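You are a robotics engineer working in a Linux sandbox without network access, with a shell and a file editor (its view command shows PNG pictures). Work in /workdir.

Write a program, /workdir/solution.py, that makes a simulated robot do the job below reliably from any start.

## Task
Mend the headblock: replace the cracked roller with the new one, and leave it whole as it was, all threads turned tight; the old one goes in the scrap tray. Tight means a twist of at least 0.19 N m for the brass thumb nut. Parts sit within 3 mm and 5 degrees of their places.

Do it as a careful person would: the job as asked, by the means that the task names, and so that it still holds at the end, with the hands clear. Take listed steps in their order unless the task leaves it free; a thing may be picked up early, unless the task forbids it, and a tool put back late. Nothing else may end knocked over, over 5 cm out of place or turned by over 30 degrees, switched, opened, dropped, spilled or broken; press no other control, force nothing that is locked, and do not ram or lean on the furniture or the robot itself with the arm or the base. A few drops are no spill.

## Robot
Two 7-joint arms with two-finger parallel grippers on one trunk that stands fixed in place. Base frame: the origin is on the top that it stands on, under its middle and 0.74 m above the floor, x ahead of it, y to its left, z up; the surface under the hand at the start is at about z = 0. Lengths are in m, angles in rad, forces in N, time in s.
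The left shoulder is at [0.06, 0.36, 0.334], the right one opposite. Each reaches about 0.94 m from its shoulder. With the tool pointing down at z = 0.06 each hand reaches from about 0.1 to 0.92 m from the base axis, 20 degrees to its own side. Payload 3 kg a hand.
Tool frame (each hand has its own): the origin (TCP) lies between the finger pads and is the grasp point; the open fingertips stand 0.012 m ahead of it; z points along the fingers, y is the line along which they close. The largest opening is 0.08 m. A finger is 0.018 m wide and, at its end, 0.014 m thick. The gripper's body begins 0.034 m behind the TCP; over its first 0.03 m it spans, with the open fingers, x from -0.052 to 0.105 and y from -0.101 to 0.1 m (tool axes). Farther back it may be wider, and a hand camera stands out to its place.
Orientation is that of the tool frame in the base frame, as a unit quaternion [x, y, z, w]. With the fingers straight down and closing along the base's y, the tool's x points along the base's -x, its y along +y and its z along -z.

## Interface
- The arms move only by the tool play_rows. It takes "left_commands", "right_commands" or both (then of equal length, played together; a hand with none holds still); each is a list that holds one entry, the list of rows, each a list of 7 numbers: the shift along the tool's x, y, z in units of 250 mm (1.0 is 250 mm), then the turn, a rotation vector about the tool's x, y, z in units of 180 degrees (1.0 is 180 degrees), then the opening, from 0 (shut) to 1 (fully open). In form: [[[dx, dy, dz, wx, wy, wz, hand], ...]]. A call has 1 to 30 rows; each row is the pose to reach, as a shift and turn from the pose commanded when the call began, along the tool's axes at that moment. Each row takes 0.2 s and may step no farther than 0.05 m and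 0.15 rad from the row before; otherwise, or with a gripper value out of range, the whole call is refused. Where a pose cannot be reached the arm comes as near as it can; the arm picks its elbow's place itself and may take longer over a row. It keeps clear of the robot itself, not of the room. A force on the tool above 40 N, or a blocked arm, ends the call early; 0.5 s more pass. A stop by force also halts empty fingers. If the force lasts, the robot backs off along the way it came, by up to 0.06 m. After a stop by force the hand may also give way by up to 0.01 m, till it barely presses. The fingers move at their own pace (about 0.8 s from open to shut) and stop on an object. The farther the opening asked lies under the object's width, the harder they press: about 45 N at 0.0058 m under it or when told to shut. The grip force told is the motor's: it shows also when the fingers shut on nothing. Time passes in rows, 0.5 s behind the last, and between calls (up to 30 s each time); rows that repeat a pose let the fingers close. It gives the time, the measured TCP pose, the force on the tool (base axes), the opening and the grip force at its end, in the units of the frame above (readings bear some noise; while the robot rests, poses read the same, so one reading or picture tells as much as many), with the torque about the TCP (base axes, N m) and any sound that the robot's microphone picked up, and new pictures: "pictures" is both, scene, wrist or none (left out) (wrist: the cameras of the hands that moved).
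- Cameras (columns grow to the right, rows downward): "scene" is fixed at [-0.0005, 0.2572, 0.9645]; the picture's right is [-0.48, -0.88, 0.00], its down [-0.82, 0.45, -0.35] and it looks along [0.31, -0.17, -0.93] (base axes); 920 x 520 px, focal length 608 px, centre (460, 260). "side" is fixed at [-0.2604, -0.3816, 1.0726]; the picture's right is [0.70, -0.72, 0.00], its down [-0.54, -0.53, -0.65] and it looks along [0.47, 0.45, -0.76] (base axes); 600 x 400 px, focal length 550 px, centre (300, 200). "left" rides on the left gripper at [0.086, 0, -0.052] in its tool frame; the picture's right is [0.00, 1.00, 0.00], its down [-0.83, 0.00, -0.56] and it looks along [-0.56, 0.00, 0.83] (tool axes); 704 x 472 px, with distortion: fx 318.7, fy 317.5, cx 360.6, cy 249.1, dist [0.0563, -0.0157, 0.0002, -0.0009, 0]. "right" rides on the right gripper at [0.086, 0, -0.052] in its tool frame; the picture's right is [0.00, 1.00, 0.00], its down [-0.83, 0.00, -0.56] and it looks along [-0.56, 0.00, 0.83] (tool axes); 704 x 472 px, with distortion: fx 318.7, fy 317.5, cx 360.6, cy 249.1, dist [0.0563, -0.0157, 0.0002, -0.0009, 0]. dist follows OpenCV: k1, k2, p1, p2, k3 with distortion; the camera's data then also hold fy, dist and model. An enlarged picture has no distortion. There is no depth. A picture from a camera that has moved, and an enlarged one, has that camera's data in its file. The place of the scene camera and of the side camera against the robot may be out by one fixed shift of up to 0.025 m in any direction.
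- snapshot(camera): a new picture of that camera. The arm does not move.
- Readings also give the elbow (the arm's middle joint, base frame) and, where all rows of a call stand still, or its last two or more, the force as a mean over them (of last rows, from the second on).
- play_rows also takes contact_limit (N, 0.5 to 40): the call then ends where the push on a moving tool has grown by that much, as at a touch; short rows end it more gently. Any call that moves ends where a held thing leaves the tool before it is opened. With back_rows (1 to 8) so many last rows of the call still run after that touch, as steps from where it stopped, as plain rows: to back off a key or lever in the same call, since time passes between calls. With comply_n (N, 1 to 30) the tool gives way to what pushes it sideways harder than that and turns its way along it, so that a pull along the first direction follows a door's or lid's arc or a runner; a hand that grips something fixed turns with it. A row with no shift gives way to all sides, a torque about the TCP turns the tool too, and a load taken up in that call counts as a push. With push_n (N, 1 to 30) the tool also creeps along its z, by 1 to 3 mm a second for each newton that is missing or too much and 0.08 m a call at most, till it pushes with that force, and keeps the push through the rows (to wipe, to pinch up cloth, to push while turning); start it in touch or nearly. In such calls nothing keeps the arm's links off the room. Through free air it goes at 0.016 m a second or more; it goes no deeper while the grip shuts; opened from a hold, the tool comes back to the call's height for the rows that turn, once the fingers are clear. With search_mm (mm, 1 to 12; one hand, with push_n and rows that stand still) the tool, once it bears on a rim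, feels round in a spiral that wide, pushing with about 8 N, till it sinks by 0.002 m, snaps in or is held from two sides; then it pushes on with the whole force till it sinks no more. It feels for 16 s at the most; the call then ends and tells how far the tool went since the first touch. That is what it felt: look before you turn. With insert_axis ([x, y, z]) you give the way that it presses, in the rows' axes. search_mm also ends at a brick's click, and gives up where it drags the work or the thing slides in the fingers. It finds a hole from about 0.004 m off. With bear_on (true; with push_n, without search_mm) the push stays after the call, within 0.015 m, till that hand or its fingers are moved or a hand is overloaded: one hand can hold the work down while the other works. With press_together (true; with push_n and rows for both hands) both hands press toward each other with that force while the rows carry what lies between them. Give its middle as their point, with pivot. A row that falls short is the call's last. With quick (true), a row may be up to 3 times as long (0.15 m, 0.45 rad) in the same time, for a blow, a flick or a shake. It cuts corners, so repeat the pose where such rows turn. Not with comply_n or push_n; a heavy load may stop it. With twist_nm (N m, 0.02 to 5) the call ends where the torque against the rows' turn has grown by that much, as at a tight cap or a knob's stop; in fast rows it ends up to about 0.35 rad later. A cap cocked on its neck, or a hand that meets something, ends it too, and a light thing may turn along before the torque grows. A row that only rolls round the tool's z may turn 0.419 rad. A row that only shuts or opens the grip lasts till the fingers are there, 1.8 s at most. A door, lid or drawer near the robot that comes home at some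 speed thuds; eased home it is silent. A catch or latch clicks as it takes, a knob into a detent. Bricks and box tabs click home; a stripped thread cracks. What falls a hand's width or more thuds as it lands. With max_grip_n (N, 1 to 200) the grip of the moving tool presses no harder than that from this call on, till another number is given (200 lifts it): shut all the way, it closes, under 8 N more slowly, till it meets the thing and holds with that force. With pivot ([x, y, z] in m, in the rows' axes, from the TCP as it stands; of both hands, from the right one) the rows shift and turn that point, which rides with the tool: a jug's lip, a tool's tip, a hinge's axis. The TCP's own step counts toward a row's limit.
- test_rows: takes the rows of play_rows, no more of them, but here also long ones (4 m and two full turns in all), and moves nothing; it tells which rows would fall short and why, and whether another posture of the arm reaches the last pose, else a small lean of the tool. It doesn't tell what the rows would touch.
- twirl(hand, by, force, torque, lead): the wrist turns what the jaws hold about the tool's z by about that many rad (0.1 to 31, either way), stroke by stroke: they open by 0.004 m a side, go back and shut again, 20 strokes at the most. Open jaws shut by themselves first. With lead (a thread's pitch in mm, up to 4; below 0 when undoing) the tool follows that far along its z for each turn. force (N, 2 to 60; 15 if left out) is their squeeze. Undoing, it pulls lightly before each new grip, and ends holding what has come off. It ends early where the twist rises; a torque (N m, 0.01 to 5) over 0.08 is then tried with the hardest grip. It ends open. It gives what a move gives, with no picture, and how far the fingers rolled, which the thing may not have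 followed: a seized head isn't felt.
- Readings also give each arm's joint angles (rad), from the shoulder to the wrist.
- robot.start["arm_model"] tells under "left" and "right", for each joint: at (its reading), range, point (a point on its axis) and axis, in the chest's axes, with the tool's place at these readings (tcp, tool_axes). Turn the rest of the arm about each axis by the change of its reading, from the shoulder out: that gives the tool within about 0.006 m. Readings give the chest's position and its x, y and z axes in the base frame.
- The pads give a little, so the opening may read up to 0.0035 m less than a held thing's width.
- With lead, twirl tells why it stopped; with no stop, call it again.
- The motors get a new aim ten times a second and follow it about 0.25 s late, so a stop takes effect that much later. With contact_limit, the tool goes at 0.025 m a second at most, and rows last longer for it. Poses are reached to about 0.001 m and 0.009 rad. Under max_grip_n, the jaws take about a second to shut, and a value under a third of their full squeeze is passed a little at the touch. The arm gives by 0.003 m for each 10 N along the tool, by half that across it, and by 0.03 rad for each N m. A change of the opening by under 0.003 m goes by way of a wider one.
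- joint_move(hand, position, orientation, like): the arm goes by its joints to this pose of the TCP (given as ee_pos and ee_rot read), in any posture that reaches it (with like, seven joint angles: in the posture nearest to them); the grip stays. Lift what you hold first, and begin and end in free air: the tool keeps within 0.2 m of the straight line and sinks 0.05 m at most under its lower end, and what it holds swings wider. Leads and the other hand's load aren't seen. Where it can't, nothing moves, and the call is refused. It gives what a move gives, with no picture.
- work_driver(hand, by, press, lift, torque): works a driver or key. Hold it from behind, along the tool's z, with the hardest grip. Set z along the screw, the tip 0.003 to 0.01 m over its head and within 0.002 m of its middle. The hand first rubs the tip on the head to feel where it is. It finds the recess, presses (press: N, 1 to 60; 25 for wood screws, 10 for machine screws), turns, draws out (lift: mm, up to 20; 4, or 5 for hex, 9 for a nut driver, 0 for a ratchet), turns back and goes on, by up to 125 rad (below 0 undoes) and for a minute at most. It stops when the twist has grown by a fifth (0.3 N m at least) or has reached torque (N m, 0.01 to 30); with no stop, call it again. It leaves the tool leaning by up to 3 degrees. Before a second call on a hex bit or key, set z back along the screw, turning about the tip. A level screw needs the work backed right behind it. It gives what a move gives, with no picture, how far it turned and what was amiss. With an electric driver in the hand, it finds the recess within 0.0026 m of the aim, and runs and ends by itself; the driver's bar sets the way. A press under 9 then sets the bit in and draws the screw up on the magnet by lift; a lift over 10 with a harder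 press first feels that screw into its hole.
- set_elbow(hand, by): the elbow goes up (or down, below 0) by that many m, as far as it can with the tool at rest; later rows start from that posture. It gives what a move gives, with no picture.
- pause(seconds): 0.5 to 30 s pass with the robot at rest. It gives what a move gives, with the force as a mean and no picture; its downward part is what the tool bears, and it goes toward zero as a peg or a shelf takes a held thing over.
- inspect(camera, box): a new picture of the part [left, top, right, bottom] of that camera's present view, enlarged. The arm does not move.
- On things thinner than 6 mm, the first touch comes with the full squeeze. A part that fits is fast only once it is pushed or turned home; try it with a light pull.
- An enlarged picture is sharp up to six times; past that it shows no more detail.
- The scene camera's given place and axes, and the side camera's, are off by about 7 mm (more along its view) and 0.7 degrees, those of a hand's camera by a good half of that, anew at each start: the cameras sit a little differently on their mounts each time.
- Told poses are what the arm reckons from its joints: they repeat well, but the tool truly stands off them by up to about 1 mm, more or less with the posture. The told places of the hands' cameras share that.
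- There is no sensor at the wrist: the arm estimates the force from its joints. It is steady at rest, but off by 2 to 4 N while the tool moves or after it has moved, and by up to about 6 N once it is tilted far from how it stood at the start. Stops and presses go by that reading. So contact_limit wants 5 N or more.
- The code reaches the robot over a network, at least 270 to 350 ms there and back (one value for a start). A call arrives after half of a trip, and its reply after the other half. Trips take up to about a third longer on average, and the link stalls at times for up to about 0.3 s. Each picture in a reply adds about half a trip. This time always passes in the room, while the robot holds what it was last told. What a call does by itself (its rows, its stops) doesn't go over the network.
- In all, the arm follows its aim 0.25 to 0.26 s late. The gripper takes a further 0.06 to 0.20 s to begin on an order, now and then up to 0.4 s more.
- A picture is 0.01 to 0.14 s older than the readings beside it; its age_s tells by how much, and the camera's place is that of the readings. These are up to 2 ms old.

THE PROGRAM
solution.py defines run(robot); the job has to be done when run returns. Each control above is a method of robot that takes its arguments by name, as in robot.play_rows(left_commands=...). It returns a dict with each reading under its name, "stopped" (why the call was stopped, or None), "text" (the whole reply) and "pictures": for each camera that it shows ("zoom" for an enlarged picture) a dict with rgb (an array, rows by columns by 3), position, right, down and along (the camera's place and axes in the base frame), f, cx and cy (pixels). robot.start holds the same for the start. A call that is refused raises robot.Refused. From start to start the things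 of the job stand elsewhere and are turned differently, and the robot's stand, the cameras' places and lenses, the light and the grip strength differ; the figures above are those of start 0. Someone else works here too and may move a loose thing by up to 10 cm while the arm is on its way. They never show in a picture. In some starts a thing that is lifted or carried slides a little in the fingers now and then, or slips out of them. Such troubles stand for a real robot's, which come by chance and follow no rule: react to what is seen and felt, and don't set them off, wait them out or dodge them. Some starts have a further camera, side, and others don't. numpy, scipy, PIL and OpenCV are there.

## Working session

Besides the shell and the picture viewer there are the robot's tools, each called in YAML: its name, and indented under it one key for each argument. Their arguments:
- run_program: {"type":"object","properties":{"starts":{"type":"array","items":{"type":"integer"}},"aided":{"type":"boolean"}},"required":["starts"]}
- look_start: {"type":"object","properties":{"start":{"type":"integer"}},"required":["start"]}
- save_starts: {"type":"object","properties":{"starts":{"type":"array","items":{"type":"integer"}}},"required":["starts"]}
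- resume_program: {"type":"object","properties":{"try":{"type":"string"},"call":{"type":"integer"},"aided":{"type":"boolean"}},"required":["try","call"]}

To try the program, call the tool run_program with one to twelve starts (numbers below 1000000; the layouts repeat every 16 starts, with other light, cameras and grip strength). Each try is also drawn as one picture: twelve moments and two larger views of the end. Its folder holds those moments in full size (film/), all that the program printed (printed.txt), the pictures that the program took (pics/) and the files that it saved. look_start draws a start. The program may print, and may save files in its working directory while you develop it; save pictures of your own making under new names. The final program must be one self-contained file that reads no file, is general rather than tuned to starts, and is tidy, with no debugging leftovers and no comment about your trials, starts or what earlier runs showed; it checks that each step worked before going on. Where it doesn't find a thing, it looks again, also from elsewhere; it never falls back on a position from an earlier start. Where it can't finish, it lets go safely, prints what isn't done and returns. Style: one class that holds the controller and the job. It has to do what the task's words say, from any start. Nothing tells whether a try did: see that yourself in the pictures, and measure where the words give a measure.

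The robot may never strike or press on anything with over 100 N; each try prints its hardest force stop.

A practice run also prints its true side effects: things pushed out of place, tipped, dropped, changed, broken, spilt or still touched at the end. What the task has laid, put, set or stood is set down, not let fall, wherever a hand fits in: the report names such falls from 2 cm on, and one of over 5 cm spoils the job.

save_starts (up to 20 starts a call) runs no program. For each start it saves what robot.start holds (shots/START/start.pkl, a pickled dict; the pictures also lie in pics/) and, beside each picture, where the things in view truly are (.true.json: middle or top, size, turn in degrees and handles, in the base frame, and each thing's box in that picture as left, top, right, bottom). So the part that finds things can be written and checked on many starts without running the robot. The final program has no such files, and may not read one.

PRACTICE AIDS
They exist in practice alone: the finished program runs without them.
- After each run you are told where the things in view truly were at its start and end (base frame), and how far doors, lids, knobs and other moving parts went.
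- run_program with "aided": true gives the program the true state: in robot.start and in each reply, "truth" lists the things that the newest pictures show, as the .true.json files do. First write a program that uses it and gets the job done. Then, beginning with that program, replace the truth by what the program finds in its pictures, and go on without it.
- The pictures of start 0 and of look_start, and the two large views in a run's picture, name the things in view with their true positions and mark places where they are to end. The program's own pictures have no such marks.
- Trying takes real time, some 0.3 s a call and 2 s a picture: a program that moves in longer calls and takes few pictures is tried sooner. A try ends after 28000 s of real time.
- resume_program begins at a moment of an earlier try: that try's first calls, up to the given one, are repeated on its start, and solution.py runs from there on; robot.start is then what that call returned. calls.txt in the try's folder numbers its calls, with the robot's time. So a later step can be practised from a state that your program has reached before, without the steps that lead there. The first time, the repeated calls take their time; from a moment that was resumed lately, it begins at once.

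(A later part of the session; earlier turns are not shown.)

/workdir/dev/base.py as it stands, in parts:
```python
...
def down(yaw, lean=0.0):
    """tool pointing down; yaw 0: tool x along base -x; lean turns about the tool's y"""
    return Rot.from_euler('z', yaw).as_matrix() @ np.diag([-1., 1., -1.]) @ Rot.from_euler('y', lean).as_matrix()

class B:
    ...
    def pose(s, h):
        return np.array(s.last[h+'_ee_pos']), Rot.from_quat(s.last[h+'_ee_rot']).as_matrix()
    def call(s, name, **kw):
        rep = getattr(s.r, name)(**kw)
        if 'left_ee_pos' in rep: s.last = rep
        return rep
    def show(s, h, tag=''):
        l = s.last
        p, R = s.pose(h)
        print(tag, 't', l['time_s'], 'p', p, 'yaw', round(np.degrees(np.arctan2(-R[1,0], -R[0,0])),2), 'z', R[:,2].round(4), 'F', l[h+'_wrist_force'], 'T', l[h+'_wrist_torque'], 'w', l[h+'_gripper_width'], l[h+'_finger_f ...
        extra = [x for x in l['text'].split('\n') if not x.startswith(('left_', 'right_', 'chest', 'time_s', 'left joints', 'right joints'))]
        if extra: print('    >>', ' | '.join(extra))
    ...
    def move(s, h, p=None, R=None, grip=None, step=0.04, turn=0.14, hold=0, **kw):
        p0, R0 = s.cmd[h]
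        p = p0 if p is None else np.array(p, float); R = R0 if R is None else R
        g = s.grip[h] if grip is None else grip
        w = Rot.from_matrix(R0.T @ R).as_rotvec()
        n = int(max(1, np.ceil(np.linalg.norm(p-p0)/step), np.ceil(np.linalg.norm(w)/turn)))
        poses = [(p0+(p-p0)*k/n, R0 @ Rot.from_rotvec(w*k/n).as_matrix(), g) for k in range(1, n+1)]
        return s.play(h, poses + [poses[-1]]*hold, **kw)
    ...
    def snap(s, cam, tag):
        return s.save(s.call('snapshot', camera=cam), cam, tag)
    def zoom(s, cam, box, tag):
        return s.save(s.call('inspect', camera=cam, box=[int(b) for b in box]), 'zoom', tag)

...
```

View /workdir/tmp/a.png

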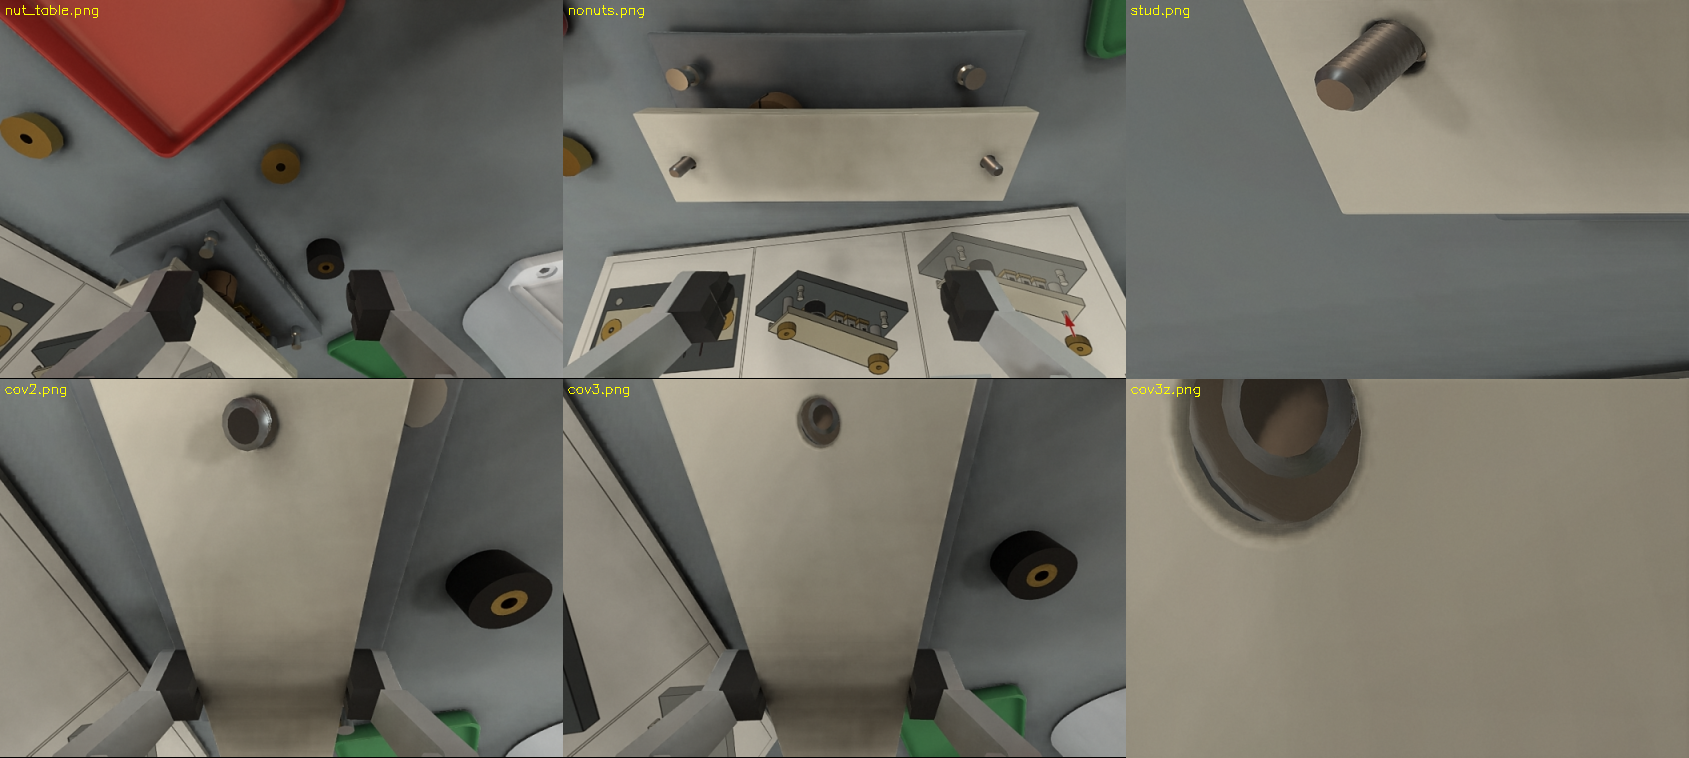

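View /workdir/tmp/b.png

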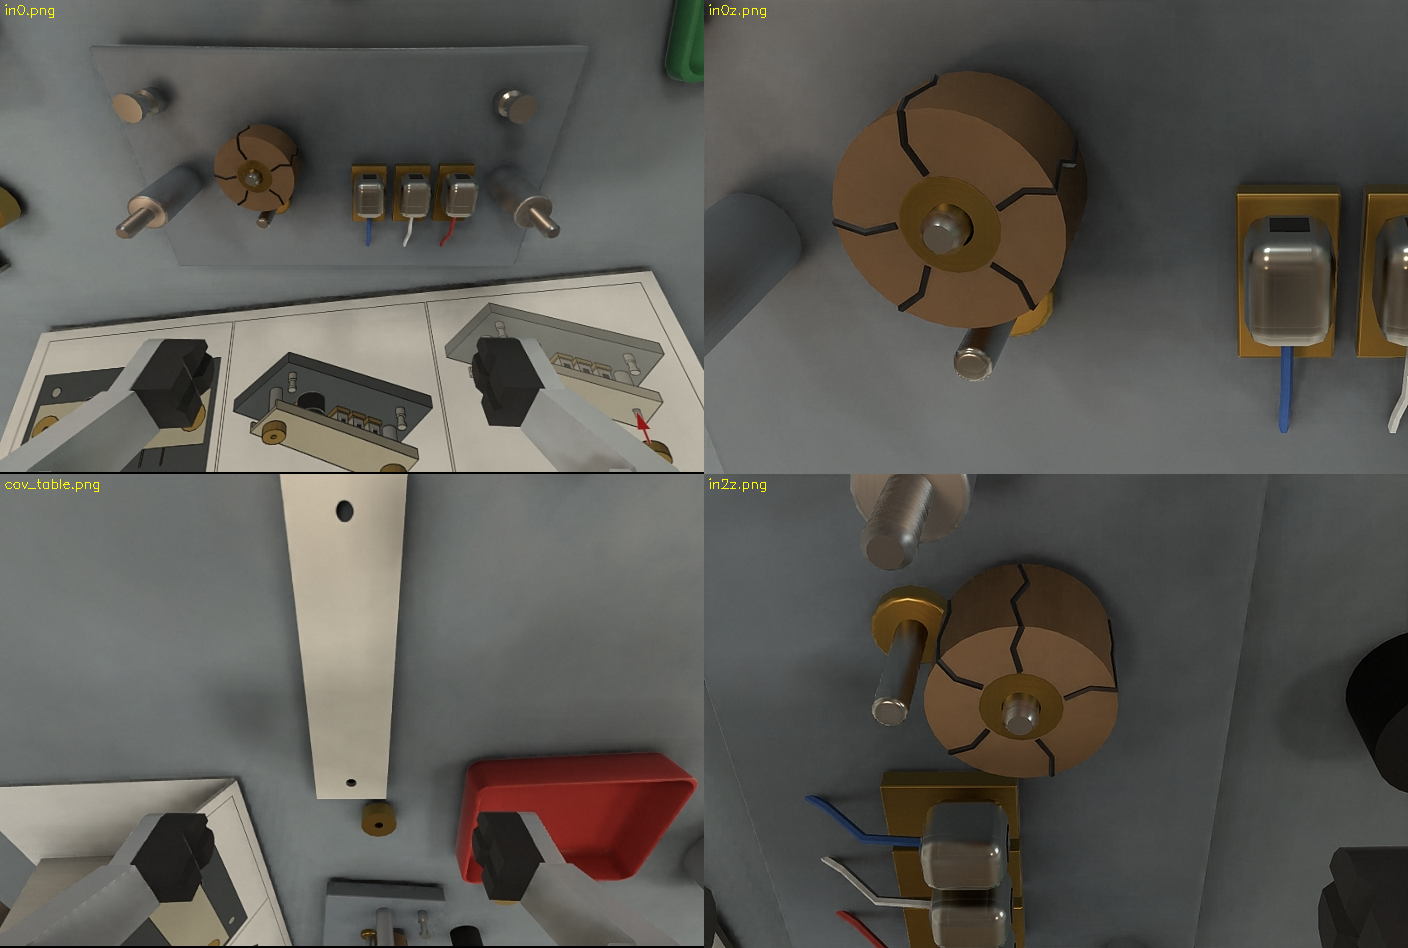

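```bash
cd /workdir; tail -2 runs/006_start0/calls.txt
cat > dev/e6.py <<'EOF'
def run(robot):
    b = B(robot); h = 'right'
    def tr():
        print('   truth', [(t['name'][-8:], t['centre'], t['yaw'], t['tilt']) for t in b.last['truth'] if t['name'] in ('brass thumb nut','headblock','cracked roller','head cover', 'new roller')])
    def down_to(p, z0, z1, tag):
        b.go(h, [p[0], p[1], z0]); b.move(h, [p[0], p[1], z1], step=0.002, contact_limit=6); b.show(h, tag); b.snap(h, tag); tr()
    c = np.array([0.311,0.155,0]); yaw = np.radians(-6)
    ro = np.array([0.2961,0.1205,0]); Rr = down(yaw-np.radians(20))
    b.go(h, ro+[0,0,0.09], Rr, grip=0.5); b.snap(h, 'r0')
    b.move(h, ro+[0,0,0.045], step=0.005, contact_limit=8); b.show(h, 'at old'); b.snap(h, 'r1')
    b.move(h, grip=0.0, max_grip_n=20); b.show(h, 'shut'); b.zoom(h, [280,310,440,450], 'r2z')
    b.move(h, ro+[0,0,0.075], step=0.004); b.show(h, 'lift'); b.snap(h, 'r3'); tr()
    b.go(h, ro+[0,0,0.11]); b.go(h, [0.183,-0.045,0.11], down(1.2)); down_to([0.183,-0.045], 0.04, 0.012, 'tray')
    b.move(h, grip=0.6); b.go(h, [0.183,-0.045,0.12])
    for k, (dx, dy, z, y) in enumerate([(0.02,0,0.12,0), (0,0.0,0.11,1.57), (0.0,0.03,0.12,0.8), (-0.02,0.0,0.12,2.4), (0.03,0.0,0.2,0.0), (0.0,0.0,0.09,-0.5)]):
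        b.go(h, c+[dx,dy,z], down(yaw+y), grip=1); b.snap(h, f'open{k}')
        pic = b.last['pictures'][h] if 'pictures' in b.last and h in b.last['pictures'] else None
    n = np.array([0.209,0.159,0])
    b.go(h, n+[0,0,0.12], down(yaw)); b.go(h, n+[0,0,0.06], grip=0.6); b.snap(h, 'n0'); b.go(h, n+[0,0,0.021])
    b.move(h, grip=0.0); b.show(h, 'shut'); b.zoom(h, [280,310,440,450], 'n1z')
    b.go(h, n+[0,0,0.11]); b.go(h, ro+[0,0,0.11], Rr); b.go(h, ro+[0,0,0.075]); b.snap(h, 'n2'); b.zoom(h, [280,270,440,450], 'n2z'); tr()
    down_to(ro, 0.072, 0.038, 'spindle')
    b.move(h, grip=0.47); b.go(h, ro+[0,0,0.11]); b.snap(h, 'n3'); tr()
    cv = np.array([0.331,-0.16,0])
    b.go(h, cv+[0,0,0.11], down(1.57), grip=1); b.go(h, cv+[0,0,0.0145]); b.move(h, grip=0.0, max_grip_n=25); b.show(h, 'shut')
    b.go(h, cv+[0,0,0.11]); b.go(h, c+[0,0,0.11], down(yaw+np.pi/2)); b.go(h, c+[0,0,0.085]); b.snap(h, 'c0'); tr()
    down_to(c, 0.08, 0.055, 'cover')
    b.move(h, grip=1); b.go(h, c+[0,0,0.12]); 
    nt = np.array([0.311,-0.041,0])
    b.go(h, nt+[0,0,0.12], down(2.4)); b.go(h, nt+[0,0,0.0145], grip=0.6); b.move(h, grip=0.0); b.show(h, 'shut'); b.zoom(h, [280,310,440,450], 't0z')
    st = np.array([0.3029,0.0774,0])
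    b.go(h, nt+[0,0,0.11]); b.go(h, st+[0,0,0.11]); b.go(h, st+[0,0,0.09]); b.zoom(h, [280,270,440,450], 't1z'); tr()
    down_to(st, 0.088, 0.07, 'stud')
EOF
cat dev/base.py dev/e6.py > solution.py
```

```text
319 489.4 s snapshot
320 489.9 s inspect
```

resume_program:
  try: "006_start0"
  call: 320
  aided: true

```text
start 0: the program ran to its end; ended at 593 s after 67 calls; force stops 0; side effects: head nut1 is still touched; picture: runs/007_start0/film.png
truly, at the start (base frame, m): headblock middle [0.311, 0.155, 0.035], turned -96.0 degrees; new roller middle [0.209, 0.159, 0.01], turned -91.0 degrees; head cover middle [0.311, 0.155, 0.053], turned -96.0 degrees; brass thumb nut middle [0.319, 0.233, 0.065], turned -96.0 degrees; brass thumb nut middle [0.303, 0.078, 0.065], turned -96.0 degrees; cracked roller middle [0.296, 0.121, 0.034], turned -96.0 degrees; scrap tray top [0.183, -0.045, 0.004], turned -176.0 degrees; headblock leaflet middle [0.501, 0.133, 0.133], turned -88.0 degrees; green tile block middle [0.51, 0.46, 0.048], turned 89.0 degrees; green tour shirt middle [0.293, 0.591, 0.032], its own corners (two of the hem, then the upper outer ends) [[0.214, 0.587, 0.001], [0.286, 0.595, 0.001], [0.342, 0.493, 0.001], [0.238, 0.668, 0.001]], the middle of its top edge [0.377, 0.569, 0.005], 20% lying open; step three key middle [0.477, 0.789, 0.123], slid to -0.0 (shut 0.0, open 0.003); step two key middle [0.435, 0.789, 0.123], slid to -0.0 (shut 0.0, open 0.003); step four key middle [0.519, 0.789, 0.123], slid to -0.0 (shut 0.0, open 0.003); step one key middle [0.393, 0.789, 0.123], slid to -0.0 (shut 0.0, open 0.003); step five key middle [0.561, 0.789, 0.123], slid to -0.0 (shut 0.0, open 0.003); step six key middle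 [0.603, 0.789, 0.123], slid to -0.0 (shut 0.0, open 0.003)
truly, at the end (base frame, m): headblock middle [0.311, 0.155, 0.035], turned -96.0 degrees; new roller middle [0.296, 0.12, 0.034], turned -111.0 degrees; head cover middle [0.311, 0.156, 0.053], turned -96.0 degrees; brass thumb nut middle [0.19, 0.06, 0.007], turned -56.0 degrees; brass thumb nut middle [0.303, 0.077, 0.071], turned 25.0 degrees; cracked roller middle [0.184, -0.046, 0.014], turned -2.0 degrees; scrap tray top [0.182, -0.045, 0.004], turned -176.0 degrees; scrap tray middle [0.182, -0.045, 0.014], turned -176.0 degrees; headblock leaflet middle [0.501, 0.133, 0.133], turned -88.0 degrees; green tile block middle [0.51, 0.46, 0.048], turned 89.0 degrees; green spares tray middle [0.22, 0.361, 0.006], turned -78.0 degrees; green tour shirt middle [0.293, 0.591, 0.032], its own corners (two of the hem, then the upper outer ends) [[0.214, 0.587, 0.001], [0.286, 0.595, 0.001], [0.342, 0.493, 0.001], [0.238, 0.668, 0.001]], the middle of its top edge [0.377, 0.569, 0.005], 20% lying open; step three key middle [0.477, 0.789, 0.123], slid to -0.0 (shut 0.0, open 0.003); step two key middle [0.435, 0.789, 0.123], slid to -0.0 (shut 0.0, open 0.003); step four key middle [0.519, 0.789, 0.123], slid to -0.0 (shut 0.0, open 0.003); step one key middle [0.393, 0.789, 0.123], slid to -0.0 (shut 0.0, open 0.003)
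truly, parts that move: step three key slides from 0 (shut) to 3 (open) mm: -0 at the start, -0 to -0 on the way, -0 at the end; step two key slides from 0 (shut) to 3 (open) mm: -0 at the start, -0 to -0 on the way, -0 at the end; step four key slides from 0 (shut) to 3 (open) mm: -0 at the start, -0 to -0 on the way, -0 at the end; step one key slides from 0 (shut) to 3 (open) mm: -0 at the start, -0 to -0 on the way, -0 at the end; step five key slides from 0 (shut) to 3 (open) mm: -0 at the start, -0 to -0 on the way, -0 at the end; step six key slides from 0 (shut) to 3 (open) mm: -0 at the start, -0 to -0 on the way, -0 at the end
 [-0.9, -0.9, -1.0] T [0.18, -0.13, 0.15] w 0.0499 21.5 q [0.459, 0.332, -0.002, 2.805, -0.747, 0.005, -0.363] stop None
   truth [('eadblock', [0.311, 0.155, 0.035], -96.0, 0), ('w roller', [0.296, 0.12, 0.034], -111.0, 0), ('ad cover', [0.312, 0.156, 0.075], -96.0, 0), ('humb nut', [0.19, 0.06, 0.007], -56.0, 0), ('humb nut', [0.311, -0.041, 0.007], 23.0, 0), ('d roller', [0.184, -0.046, 0.014], -2.0, 0)]
cover t 574.9 p [0.3106 0.1542 0.0623] yaw 83.68 z [ 0.  0. -1.] F [-1.9, 0.6, -1.1] T [0.08, -0.21, 0.29] w 0.0499 20.9 q [0.541, 0.616, 0.553, 2.094, -0.581, 0.585, 0.049] stop stopped in row 11 (right hand): the force on the tool changed by as much as was asked; the commanded pose now lies on the row's line, as far along as the tool got
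    >> stopped in row 11 (right hand): the force on the tool changed by as much as was asked; the commanded pose now lies on the row's line, as far along as the tool got
   truth [('eadblock', [0.311, 0.155, 0.035], -96.0, 0), ('w roller', [0.296, 0.12, 0.034], -111.0, 0), ('ad cover', [0.312, 0.156, 0.053], -96.0, 0), ('humb nut', [0.19, 0.06, 0.007], -56.0, 0), ('humb nut', [0.311, -0.041, 0.007], 23.0, 0), ('d roller', [0.184, -0.046, 0.014], -2.0, 0)]
shut t 583.9 p [ 0.3119 -0.0415  0.0142] yaw 137.55 z [-0.0026 -0.0011 -1.    ] F [-1.9, 0.2, -1.0] T [0.13, -0.07, 0.12] w 0.0246 21.9 q [0.253, 0.473, 0.461, 2.567, -0.946, 0.25, -0.801] stop None
   truth [('eadblock', [0.311, 0.155, 0.035], -96.0, 0), ('w roller', [0.296, 0.12, 0.034], -111.0, 0), ('ad cover', [0.312, 0.156, 0.053], -96.0, 0), ('humb nut', [0.19, 0.06, 0.007], -56.0, 0), ('humb nut', [0.303, 0.078, 0.083], 25.0, 0), ('d roller', [0.184, -0.046, 0.014], -2.0, 0)]
stud t 592.2 p [0.3036 0.0766 0.0778] yaw 137.55 z [ 0. -0. -1.] F [-1.1, -0.7, 0.1] T [0.1, -0.11, 0.14] w 0.0246 21.4 q [0.258, 0.478, 0.731, 2.351, -0.668, 0.518, -0.871] stop stopped in row 7 (right hand): the force on the tool changed by as much as was asked; the commanded pose now lies on the row's line, as far along as the tool got
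    >> stopped in row 7 (right hand): the force on the tool changed by as much as was asked; the commanded pose now lies on the row's line, as far along as the tool got
   truth [('eadblock', [0.311, 0.155, 0.035], -96.0, 0), ('w roller', [0.296, 0.12, 0.034], -111.0, 0), ('ad cover', [0.311, 0.156, 0.053], -96.0, 0), ('humb nut', [0.19, 0.06, 0.007], -56.0, 0), ('humb nut', [0.303, 0.077, 0.071], 25.0, 0), ('d roller', [0.184, -0.046, 0.014], -2.0, 0)]
```

```bash
cd /workdir; tail -1 runs/007_start0/calls.txt; grep -v truth runs/007_start0/printed.txt | grep -v '>>' | sed 's/ q \[.*\] stop/ stop/' | cut -c1-190 | head -7
cat > dev/e7.py <<'EOF'
def run(robot):
    b = B(robot); h = 'right'; b.grip[h] = 0.0
    def tr():
        return [(t['name'][-5:], t['centre'], t['yaw']) for t in b.last['truth'] if t['name'] in ('brass thumb nut','headblock') and t['centre'][2] > 0.02]
    def yaw(): R = b.pose(h)[1]; return np.arctan2(-R[1,0], -R[0,0])
    def sh(tag): print(tag, 't', b.last['time_s'], b.pose(h)[0], round(np.degrees(yaw()),1), b.last[h+'_wrist_force'], b.last[h+'_wrist_torque'], b.last[h+'_gripper_width'], b.last[h+'_finger_force'], (b.last['stopped'] or '')[:170], tr())
    st = np.array([0.3029,0.0772,0.0775])
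    for i in range(4): b.call('pause', seconds=0.5); sh('pause.5')
    for i in range(3): b.call('pause', seconds=2); sh('pause2')
    print(b.last['text'])
    for i in range(3): b.move(h, hold=4); sh('still')
    print(b.last['text'])
    b.move(h, grip=0.45); b.move(h, st, down(2.4))
    for i in range(22):
        b.move(h, grip=0.0, max_grip_n=25)
        b.move(h, R=down(0.044), turn=0.40, twist_nm=0.12); sh(f'stroke {i}')
        if b.last['stopped'] and i > 12: break
        st[2] = max(st[2]-0.000375, 0.0722)
        b.move(h, grip=0.45); b.move(h, R=down(2.4), turn=0.40); b.move(h, st, down(2.4))
    b.call('pause', seconds=1.5); sh('held')
    b.move(h, grip=0.45); b.call('pause', seconds=1.5); sh('open'); y = yaw()
    y += np.pi/4; b.move(h, st, down(y)); b.call('pause', seconds=1.5); sh('open'); b.move(h, grip=0.0, max_grip_n=60); b.call('pause', seconds=1.5); sh('shut')
    for i in range(14):
        y -= 0.04 if i < 8 else 0.1
        b.move(h, st, down(y)); b.call('pause', seconds=1); sh(f'cmd {np.degrees(y):.1f}')
        if 'sound' in b.last['text']: print(b.last['text'][-200:])
EOF
cat dev/base.py dev/e7.py > solution.py
```

```text
387 592.5 s snapshot
at old t 496.8 p [0.2961 0.1201 0.0451] yaw -25.88 z [-4.0e-04 -1.9e-03 -1.0e+00] F [-0.8, -0.2, -0.5] T [0.13, 0.01, 0.3] w 0.0398 0.1 stop None
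shut t 499.2 p [0.296  0.1199 0.0451] yaw -25.88 z [-4.0e-04 -1.9e-03 -1.0e+00] F [-0.9, -0.1, -1.2] T [0.16, -0.09, 0.19] w 0.03 16.4 stop None
lift t 502.2 p [0.2964 0.1205 0.0751] yaw -25.88 z [-0.0024 -0.0015 -1.    ] F [0.0, -0.3, -1.9] T [0.17, 0.11, -0.03] w 0.03 16.7 stop None
tray t 511.7 p [ 0.1836 -0.0452  0.0258] yaw 68.91 z [ 2.8e-03 -5.0e-04 -1.0e+00] F [-1.1, -0.1, 0.3] T [0.07, -0.22, 0.16] w 0.03 16.3 stop stopped in row 9 (right hand): the force on the t
shut t 543.3 p [0.2091 0.1584 0.0208] yaw -6.19 z [ 0.  0. -1.] F [-1.5, -0.3, -2.0] T [0.13, -0.04, 0.21] w 0.0316 18.2 stop None
spindle t 554.0 p [0.2959 0.1207 0.0448] yaw -26.02 z [ 0.  0. -1.] F [-2.5, 0.1, -1.8] T [0.05, -0.15, 0.28] w 0.0312 17.7 stop stopped in row 16 (right hand): the force on the tool changed
shut t 565.1 p [ 0.33   -0.1609  0.015 ] yaw 89.84 z [ 0.0042 -0.0014 -1.    ] F [-0.9, -0.9, -1.0] T [0.18, -0.13, 0.15] w 0.0499 21.5 stop None
```

```bash
cd /workdir; python3 - <<'EOF'
s=open('dev/e7.py').read()
s=s.replace("    st = np.array","    def rollto(y):\n        R = b.cmd[h][1]; return R @ Rot.from_euler('z', (np.arctan2(-R[1,0], -R[0,0]) - y)).as_matrix()\n    st = np.array")
s=s.replace("R=down(0.044)","R=rollto(0.044)").replace("R=down(2.4), turn","R=rollto(2.4), turn")
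open('dev/e7.py','w').write(s)
EOF
cat dev/base.py dev/e7.py > solution.py
```

```text
(no output)
```

resume_program:
  try: "007_start0"
  call: 387
  aided: true

```text
start 0: the program ran to its end; ended at 802 s after 129 calls; force stops 0; side effects: head nut1 is still touched; picture: runs/008_start0/film.png
truly, at the start (base frame, m): headblock middle [0.311, 0.155, 0.035], turned -96.0 degrees; new roller middle [0.209, 0.159, 0.01], turned -91.0 degrees; head cover middle [0.311, 0.155, 0.053], turned -96.0 degrees; brass thumb nut middle [0.319, 0.233, 0.065], turned -96.0 degrees; brass thumb nut middle [0.303, 0.078, 0.065], turned -96.0 degrees; cracked roller middle [0.296, 0.121, 0.034], turned -96.0 degrees; scrap tray top [0.183, -0.045, 0.004], turned -176.0 degrees; headblock leaflet middle [0.501, 0.133, 0.133], turned -88.0 degrees; green tile block middle [0.51, 0.46, 0.048], turned 89.0 degrees; green tour shirt middle [0.293, 0.591, 0.032], its own corners (two of the hem, then the upper outer ends) [[0.214, 0.587, 0.001], [0.286, 0.595, 0.001], [0.342, 0.493, 0.001], [0.238, 0.668, 0.001]], the middle of its top edge [0.377, 0.569, 0.005], 20% lying open; step three key middle [0.477, 0.789, 0.123], slid to -0.0 (shut 0.0, open 0.003); step two key middle [0.435, 0.789, 0.123], slid to -0.0 (shut 0.0, open 0.003); step four key middle [0.519, 0.789, 0.123], slid to -0.0 (shut 0.0, open 0.003); step one key middle [0.393, 0.789, 0.123], slid to -0.0 (shut 0.0, open 0.003); step five key middle [0.561, 0.789, 0.123], slid to -0.0 (shut 0.0, open 0.003); step six key middle [0.603, 0.789, 0.123], slid to -0.0 (shut 0.0, open 0.003)
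truly, at the end (base frame, m): headblock middle [0.311, 0.154, 0.035], turned -96.0 degrees; new roller middle [0.296, 0.12, 0.034], turned -103.0 degrees; head cover middle [0.312, 0.155, 0.053], turned -96.0 degrees; brass thumb nut middle [0.19, 0.06, 0.007], turned -56.0 degrees; brass thumb nut middle [0.303, 0.076, 0.066], turned 34.0 degrees; cracked roller middle [0.184, -0.046, 0.014], turned -2.0 degrees; scrap tray top [0.182, -0.045, 0.004], turned -176.0 degrees; scrap tray middle [0.182, -0.045, 0.014], turned -176.0 degrees; headblock leaflet middle [0.501, 0.133, 0.133], turned -88.0 degrees; green tile block middle [0.51, 0.46, 0.048], turned 89.0 degrees; green spares tray middle [0.22, 0.361, 0.006], turned -78.0 degrees; green tour shirt middle [0.293, 0.591, 0.032], its own corners (two of the hem, then the upper outer ends) [[0.214, 0.587, 0.001], [0.286, 0.595, 0.001], [0.342, 0.493, 0.001], [0.238, 0.668, 0.001]], the middle of its top edge [0.377, 0.569, 0.005], 20% lying open; step three key middle [0.477, 0.789, 0.123], slid to -0.0 (shut 0.0, open 0.003); step two key middle [0.435, 0.789, 0.123], slid to -0.0 (shut 0.0, open 0.003); step four key middle [0.519, 0.789, 0.123], slid to -0.0 (shut 0.0, open 0.003); step one key middle [0.393, 0.789, 0.123], slid to -0.0 (shut 0.0, open 0.003)
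truly, parts that move: step three key slides from 0 (shut) to 3 (open) mm: -0 at the start, -0 to -0 on the way, -0 at the end; step two key slides from 0 (shut) to 3 (open) mm: -0 at the start, -0 to -0 on the way, -0 at the end; step four key slides from 0 (shut) to 3 (open) mm: -0 at the start, -0 to -0 on the way, -0 at the end; step one key slides from 0 (shut) to 3 (open) mm: -0 at the start, -0 to -0 on the way, -0 at the end; step five key slides from 0 (shut) to 3 (open) mm: -0 at the start, -0 to -0 on the way, -0 at the end; step six key slides from 0 (shut) to 3 (open) mm: -0 at the start, -0 to -0 on the way, -0 at the end

cmd 106.7 t 764.3 [0.3028 0.0774 0.0722] 106.7 [-1.1, -0.7, -1.2] [0.14, 0.02, 0.06] 0.0246 44.7  [('block', [0.311, 0.154, 0.035], -96.0), ('b nut', [0.303, 0.076, 0.066], 84.0)]
cmd 104.4 t 767.2 [0.3028 0.0774 0.0722] 104.5 [-1.4, -0.8, -0.9] [0.1, -0.09, 0.08] 0.0246 44.9  [('block', [0.311, 0.154, 0.035], -96.0), ('b nut', [0.303, 0.076, 0.066], 82.0)]
cmd 102.1 t 770.1 [0.3028 0.0774 0.0722] 102.1 [-1.2, -0.6, -1.6] [0.09, -0.3, 0.13] 0.0246 45.0  [('block', [0.311, 0.154, 0.035], -96.0), ('b nut', [0.303, 0.076, 0.066], 79.0)]
cmd 99.8 t 773.0 [0.3029 0.0774 0.0722] 99.7 [-1.1, -0.2, -1.8] [0.12, 0.1, 0.1] 0.0246 44.4  [('block', [0.311, 0.154, 0.035], -96.0), ('b nut', [0.303, 0.076, 0.066], 77.0)]
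cmd 97.6 t 775.8 [0.3029 0.0774 0.0722] 97.5 [-1.1, 0.2, -2.1] [0.09, -0.11, 0.06] 0.0246 45.5  [('block', [0.311, 0.154, 0.035], -96.0), ('b nut', [0.303, 0.076, 0.066], 75.0)]
cmd 95.3 t 778.7 [0.3029 0.0774 0.0722] 95.4 [-1.3, -0.3, -1.9] [0.0, -0.08, 0.17] 0.0246 44.7  [('block', [0.311, 0.154, 0.035], -96.0), ('b nut', [0.303, 0.076, 0.066], 73.0)]
cmd 93.0 t 781.6 [0.3029 0.0774 0.0722] 93.1 [-1.1, -0.6, -1.9] [0.07, 0.09, -0.01] 0.0246 45.3  [('block', [0.311, 0.154, 0.035], -96.0), ('b nut', [0.303, 0.076, 0.066], 70.0)]
cmd 90.7 t 784.5 [0.303  0.0774 0.0722] 90.8 [-1.2, -0.2, -1.3] [0.05, 0.18, 0.16] 0.0246 44.8  [('block', [0.311, 0.154, 0.035], -96.0), ('b nut', [0.303, 0.076, 0.066], 68.0)]
cmd 84.9 t 787.3 [0.303  0.0774 0.0722] 84.9 [-1.1, -0.2, -2.4] [0.02, -0.14, 0.04] 0.0246 44.8  [('block', [0.311, 0.154, 0.035], -96.0), ('b nut', [0.303, 0.076, 0.066], 62.0)]
cmd 79.2 t 790.2 [0.3031 0.0774 0.0722] 79.2 [-0.7, 0.4, -2.4] [-0.12, -0.02, 0.17] 0.0246 44.7  [('block', [0.311, 0.154, 0.035], -96.0), ('b nut', [0.303, 0.076, 0.066], 57.0)]
cmd 73.5 t 793.1 [0.3032 0.0774 0.0722] 73.5 [-0.8, 0.2, -2.0] [0.12, 0.09, 0.06] 0.0246 45.3  [('block', [0.311, 0.154, 0.035], -96.0), ('b nut', [0.303, 0.076, 0.066], 51.0)]
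cmd 67.8 t 796.0 [0.3034 0.0773 0.072 ] 67.7 [-0.4, 0.8, -1.5] [-0.12, 0.08, 0.11] 0.0246 44.9  [('block', [0.311, 0.154, 0.035], -96.0), ('b nut', [0.303, 0.076, 0.066], 45.0)]
cmd 62.0 t 798.8 [0.3034 0.0772 0.072 ] 62.1 [-1.1, 0.8, -1.3] [0.01, -0.03, -0.05] 0.0246 45.2  [('block', [0.311, 0.154, 0.035], -96.0), ('b nut', [0.303, 0.076, 0.066], 39.0)]
cmd 56.3 t 801.7 [0.3035 0.0772 0.072 ] 56.3 [-1.6, 0.7, -0.8] [0.11, -0.07, 0.07] 0.0246 44.7  [('block', [0.311, 0.154, 0.035], -96.0), ('b nut', [0.303, 0.076, 0.066], 34.0)]
```

```bash
cd /workdir; grep -v '^left\|^chest\|^right_[egfj]' runs/008_start0/printed.txt | sed "s/('block', //; s/('b nut', //" | cut -c1-290 | head -48; grep -n . runs/008_start0/calls.txt | sed -n '398,406p' | tr '\n' ';'
```

```text
pause.5 t 595.0 [0.3038 0.0764 0.0781] 137.5 [-1.4, -3.8, 0.7] [0.23, 0.07, 0.27] 0.0246 22.6  [[0.311, 0.155, 0.035], -96.0), [0.303, 0.077, 0.071], 24.0)]
pause.5 t 596.3 [0.3038 0.0764 0.0781] 137.5 [-1.5, -4.0, 0.6] [0.22, 0.07, 0.26] 0.0246 22.6  [[0.311, 0.155, 0.035], -96.0), [0.303, 0.077, 0.071], 24.0)]
pause.5 t 597.7 [0.3038 0.0764 0.0781] 137.5 [-1.6, -4.0, 0.6] [0.23, 0.05, 0.27] 0.0246 22.0  [[0.311, 0.155, 0.035], -96.0), [0.303, 0.077, 0.071], 24.0)]
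pause.5 t 599.0 [0.3038 0.0764 0.0781] 137.5 [-1.5, -3.8, 0.6] [0.2, 0.04, 0.29] 0.0246 22.8  [[0.311, 0.155, 0.035], -96.0), [0.303, 0.077, 0.071], 24.0)]
pause2 t 601.9 [0.3038 0.0764 0.0781] 137.5 [-1.5, -3.8, 0.6] [0.2, 0.05, 0.29] 0.0246 22.4  [[0.311, 0.155, 0.035], -96.0), [0.303, 0.077, 0.071], 24.0)]
pause2 t 604.7 [0.3038 0.0765 0.0781] 137.5 [-1.5, -3.8, 0.6] [0.18, 0.05, 0.29] 0.0246 21.7  [[0.311, 0.155, 0.035], -96.0), [0.303, 0.077, 0.071], 24.0)]
pause2 t 607.5 [0.3038 0.0765 0.0781] 137.5 [-1.4, -3.8, 0.5] [0.14, 0.04, 0.28] 0.0246 22.5  [[0.311, 0.155, 0.035], -96.0), [0.303, 0.077, 0.071], 24.0)]
time_s: 607.5
right_wrist_force: [-1.4, -3.8, 0.5]
right_mean force: [-1.38, -3.84, 0.57]
right_wrist_torque: [0.14, 0.04, 0.28]
still t 609.4 [0.3038 0.0765 0.0781] 137.5 [-1.2, -3.9, 0.5] [0.14, 0.04, 0.29] 0.0246 23.1  [[0.311, 0.155, 0.035], -96.0), [0.303, 0.077, 0.071], 24.0)]
still t 611.2 [0.3038 0.0765 0.0781] 137.5 [-1.2, -3.9, 0.5] [0.14, 0.05, 0.31] 0.0246 22.1  [[0.311, 0.155, 0.035], -96.0), [0.303, 0.077, 0.071], 24.0)]
still t 613.0 [0.3038 0.0765 0.0781] 137.5 [-1.2, -3.9, 0.5] [0.13, 0.06, 0.3] 0.0246 22.8  [[0.311, 0.155, 0.035], -96.0), [0.303, 0.077, 0.071], 24.0)]
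time_s: 613.0
right_wrist_force: [-1.2, -3.9, 0.5]
right_mean force: [-1.18, -3.9, 0.48]
right_wrist_torque: [0.13, 0.06, 0.3]
right joints allow a turn about the tool's z of: [4.014, -3.142]
stroke 0 t 618.6 [0.3026 0.0777 0.0767] 132.4 [-2.0, 0.7, -1.1] [-0.09, -0.15, 0.15] 0.0246 22.0 stopped in row 2 (right hand): the torque grew by the amount asked; the commanded pose is now the measured one [[0.311, 0.155, 0.035], -96.0), [0.303, 0.077, 0.071], 20.0)]
stroke 1 t 625.6 [0.3031 0.0772 0.0768] 2.1 [-3.3, 2.8, -2.2] [0.18, 0.17, 0.15] 0.0246 22.4  [[0.312, 0.155, 0.035], -96.0), [0.304, 0.077, 0.071], -111.0)]
stroke 2 t 634.1 [0.3035 0.0771 0.0771] 2.4 [-1.9, 0.5, -0.3] [-0.05, 0.07, 0.08] 0.0246 21.7  [[0.312, 0.154, 0.035], -96.0), [0.304, 0.077, 0.07], 115.0)]
stroke 3 t 643.0 [0.3038 0.0771 0.0767] 2.3 [0.6, -1.3, -0.3] [-0.01, -0.04, 0.04] 0.0246 22.1  [[0.312, 0.154, 0.035], -96.0), [0.304, 0.077, 0.07], -20.0)]
stroke 4 t 651.5 [0.3038 0.0768 0.0763] 2.2 [1.6, -1.4, -1.9] [0.12, -0.04, -0.01] 0.0246 22.2  [[0.312, 0.154, 0.035], -96.0), [0.304, 0.077, 0.07], -155.0)]
stroke 5 t 659.6 [0.3036 0.0769 0.0757] 2.3 [1.1, -1.1, -1.0] [0.07, 0.02, 0.04] 0.0246 21.9  [[0.312, 0.154, 0.035], -96.0), [0.304, 0.077, 0.069], 70.0)]
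stroke 6 t 667.1 [0.3031 0.077  0.0755] 85.5 [-0.3, -0.6, -1.4] [0.16, 0.13, 0.18] 0.0246 22.5 stopped in row 4 (right hand): the torque grew by the amount asked; the commanded pose is now the measured one [[0.311, 0.154, 0.035], -96.0), [0.303, 0.076, 0.069], 18.0)]
stroke 7 t 674.5 [0.3037 0.0769 0.0748] 2.2 [0.8, -2.9, -2.0] [0.12, -0.13, 0.06] 0.0246 26.6  [[0.311, 0.154, 0.035], -96.0), [0.303, 0.076, 0.069], -110.0)]
stroke 8 t 683.7 [0.3034 0.077  0.0743] 26.0 [0.4, -0.2, -1.5] [0.05, 0.21, 0.11] 0.0246 22.5 stopped in row 6 (right hand): the torque grew by the amount asked; the commanded pose is now the measured one [[0.311, 0.154, 0.035], -96.0), [0.303, 0.076, 0.068], 139.0)]
stroke 9 t 692.0 [0.3031 0.0768 0.0744] 2.4 [-2.6, 0.6, -1.6] [-0.16, 0.04, 0.03] 0.0265 21.5  [[0.311, 0.154, 0.035], -96.0), [0.303, 0.076, 0.068], 4.0)]
stroke 10 t 699.9 [0.3028 0.077  0.0737] 109.2 [-1.3, -1.1, -1.1] [0.08, -0.03, 0.05] 0.0265 22.0 stopped in row 3 (right hand): the torque grew by the amount asked; the commanded pose is now the measured one [[0.311, 0.154, 0.035], -96.0), [0.303, 0.076, 0.068], -25.0)]
stroke 11 t 707.0 [0.303  0.0771 0.0737] 83.4 [-0.6, 0.4, -2.2] [0.25, -0.03, 0.02] 0.0246 21.8 stopped in row 3 (right hand): the torque grew by the amount asked; the commanded pose is now the measured one [[0.311, 0.154, 0.035], -96.0), [0.303, 0.076, 0.068], -75.0)]
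stroke 12 t 714.3 [0.3034 0.0772 0.0726] 54.8 [-1.4, -0.1, -1.2] [0.06, -0.03, 0.2] 0.0246 25.1 stopped in row 5 (right hand): the torque grew by the amount asked; the commanded pose is now the measured one [[0.311, 0.154, 0.035], -96.0), [0.303, 0.076, 0.068], -147.0)]
stroke 13 t 722.4 [0.3033 0.0767 0.0723] 1.9 [1.8, -1.5, -1.3] [0.04, 0.07, 0.19] 0.0246 22.8  [[0.311, 0.154, 0.035], -96.0), [0.303, 0.076, 0.067], 69.0)]
stroke 14 t 730.5 [0.3036 0.0767 0.0716] 2.2 [2.4, -0.7, -2.2] [-0.17, 0.13, 0.13] 0.0246 21.7  [[0.311, 0.154, 0.035], -96.0), [0.303, 0.076, 0.067], -65.0)]
stroke 15 t 738.5 [0.3035 0.0767 0.0718] 2.1 [1.5, -2.4, -2.2] [0.09, 0.13, 0.11] 0.0246 22.4  [[0.311, 0.154, 0.035], -96.0), [0.303, 0.076, 0.066], 160.0)]
stroke 16 t 746.9 [0.3031 0.077  0.072 ] 64.0 [-1.5, 0.6, -1.1] [0.17, 0.06, 0.11] 0.0246 22.7 stopped in row 4 (right hand): the torque grew by the amount asked; the commanded pose is now the measured one [[0.311, 0.154, 0.035], -96.0), [0.303, 0.076, 0.066], 86.0)]
held t 749.2 [0.3031 0.077  0.072 ] 64.0 [-1.5, -0.3, -1.2] [0.14, 0.02, 0.11] 0.0246 22.1  [[0.311, 0.154, 0.035], -96.0), [0.303, 0.076, 0.066], 86.0)]
open t 753.3 [0.3031 0.077  0.072 ] 64.0 [-1.3, -0.2, -0.9] [0.1, 0.05, 0.15] 0.0359 0.1  [[0.311, 0.154, 0.035], -96.0), [0.303, 0.076, 0.066], 86.0)]
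open t 757.7 [0.3028 0.0774 0.0722] 109.0 [-1.7, -0.1, -2.2] [0.12, -0.13, 0.01] 0.0359 0.0  [[0.311, 0.154, 0.035], -96.0), [0.303, 0.076, 0.066], 86.0)]
shut t 761.5 [0.3027 0.0774 0.0722] 109.0 [-2.1, -0.5, -2.0] [0.11, -0.13, 0.03] 0.0246 44.3  [[0.311, 0.154, 0.035], -96.0), [0.303, 0.076, 0.066], 86.0)]
cmd 106.7 t 764.3 [0.3028 0.0774 0.0722] 106.7 [-1.1, -0.7, -1.2] [0.14, 0.02, 0.06] 0.0246 44.7  [[0.311, 0.154, 0.035], -96.0), [0.303, 0.076, 0.066], 84.0)]
cmd 104.4 t 767.2 [0.3028 0.0774 0.0722] 104.5 [-1.4, -0.8, -0.9] [0.1, -0.09, 0.08] 0.0246 44.9  [[0.311, 0.154, 0.035], -96.0), [0.303, 0.076, 0.066], 82.0)]
cmd 102.1 t 770.1 [0.3028 0.0774 0.0722] 102.1 [-1.2, -0.6, -1.6] [0.09, -0.3, 0.13] 0.0246 45.0  [[0.311, 0.154, 0.035], -96.0), [0.303, 0.076, 0.066], 79.0)]
cmd 99.8 t 773.0 [0.3029 0.0774 0.0722] 99.7 [-1.1, -0.2, -1.8] [0.12, 0.1, 0.1] 0.0246 44.4  [[0.311, 0.154, 0.035], -96.0), [0.303, 0.076, 0.066], 77.0)]
cmd 97.6 t 775.8 [0.3029 0.0774 0.0722] 97.5 [-1.1, 0.2, -2.1] [0.09, -0.11, 0.06] 0.0246 45.5  [[0.311, 0.154, 0.035], -96.0), [0.303, 0.076, 0.066], 75.0)]
cmd 95.3 t 778.7 [0.3029 0.0774 0.0722] 95.4 [-1.3, -0.3, -1.9] [0.0, -0.08, 0.17] 0.0246 44.7  [[0.311, 0.154, 0.035], -96.0), [0.303, 0.076, 0.066], 73.0)]
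cmd 93.0 t 781.6 [0.3029 0.0774 0.0722] 93.1 [-1.1, -0.6, -1.9] [0.07, 0.09, -0.01] 0.0246 45.3  [[0.311, 0.154, 0.035], -96.0), [0.303, 0.076, 0.066], 70.0)]
cmd 90.7 t 784.5 [0.303  0.0774 0.0722] 90.8 [-1.2, -0.2, -1.3] [0.05, 0.18, 0.16] 0.0246 44.8  [[0.311, 0.154, 0.035], -96.0), [0.303, 0.076, 0.066], 68.0)]
398:398 614.8 s play_rows;399:399 615.8 s play_rows;400:400 617.5 s play_rows;401:401 618.6 s play_rows;402:402 619.9 s play_rows;403:403 620.9 s play_rows;404:404 622.0 s play_rows;405:405 623.6 s play_rows;406:406 625.6 s play_rows;
```

```bash
cd /workdir; tail -1 runs/008_start0/calls.txt
cat > dev/e8.py <<'EOF'
def run(robot):
    b = B(robot); h = 'right'; b.grip[h] = 0.0
    def tr():
        return [(t['centre'][2], t['yaw']) for t in b.last['truth'] if t['name'] in ('brass thumb nut','headblock') and t['centre'][2] > 0.02]
    def yaw(): R = b.pose(h)[1]; return np.arctan2(-R[1,0], -R[0,0])
    def sh(tag):
        ex = [x for x in b.last['text'].split('\n') if not x.startswith(('left', 'right', 'chest', 'time_s'))]
        print(tag, b.pose(h)[0], round(np.degrees(yaw()),1), b.last[h+'_wrist_force'], b.last[h+'_wrist_torque'][2], b.last[h+'_gripper_width'], tr(), ex)
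    st = np.array([0.3029,0.0772,0.072])
    y = np.radians(56.3+112.5)
    b.move(h, grip=0.45); b.move(h, st, down(y)); b.move(h, grip=0.0, max_grip_n=60)
    y -= np.radians(95); b.move(h, st, down(y)); sh('near')
    for i in range(34):
        y -= 0.06 if i < 26 else 0.12
        b.move(h, st, down(y)); sh(f'cmd {np.degrees(y):.1f}')
EOF
cat dev/base.py dev/e8.py > solution.py
```

```text
516 801.7 s pause
```

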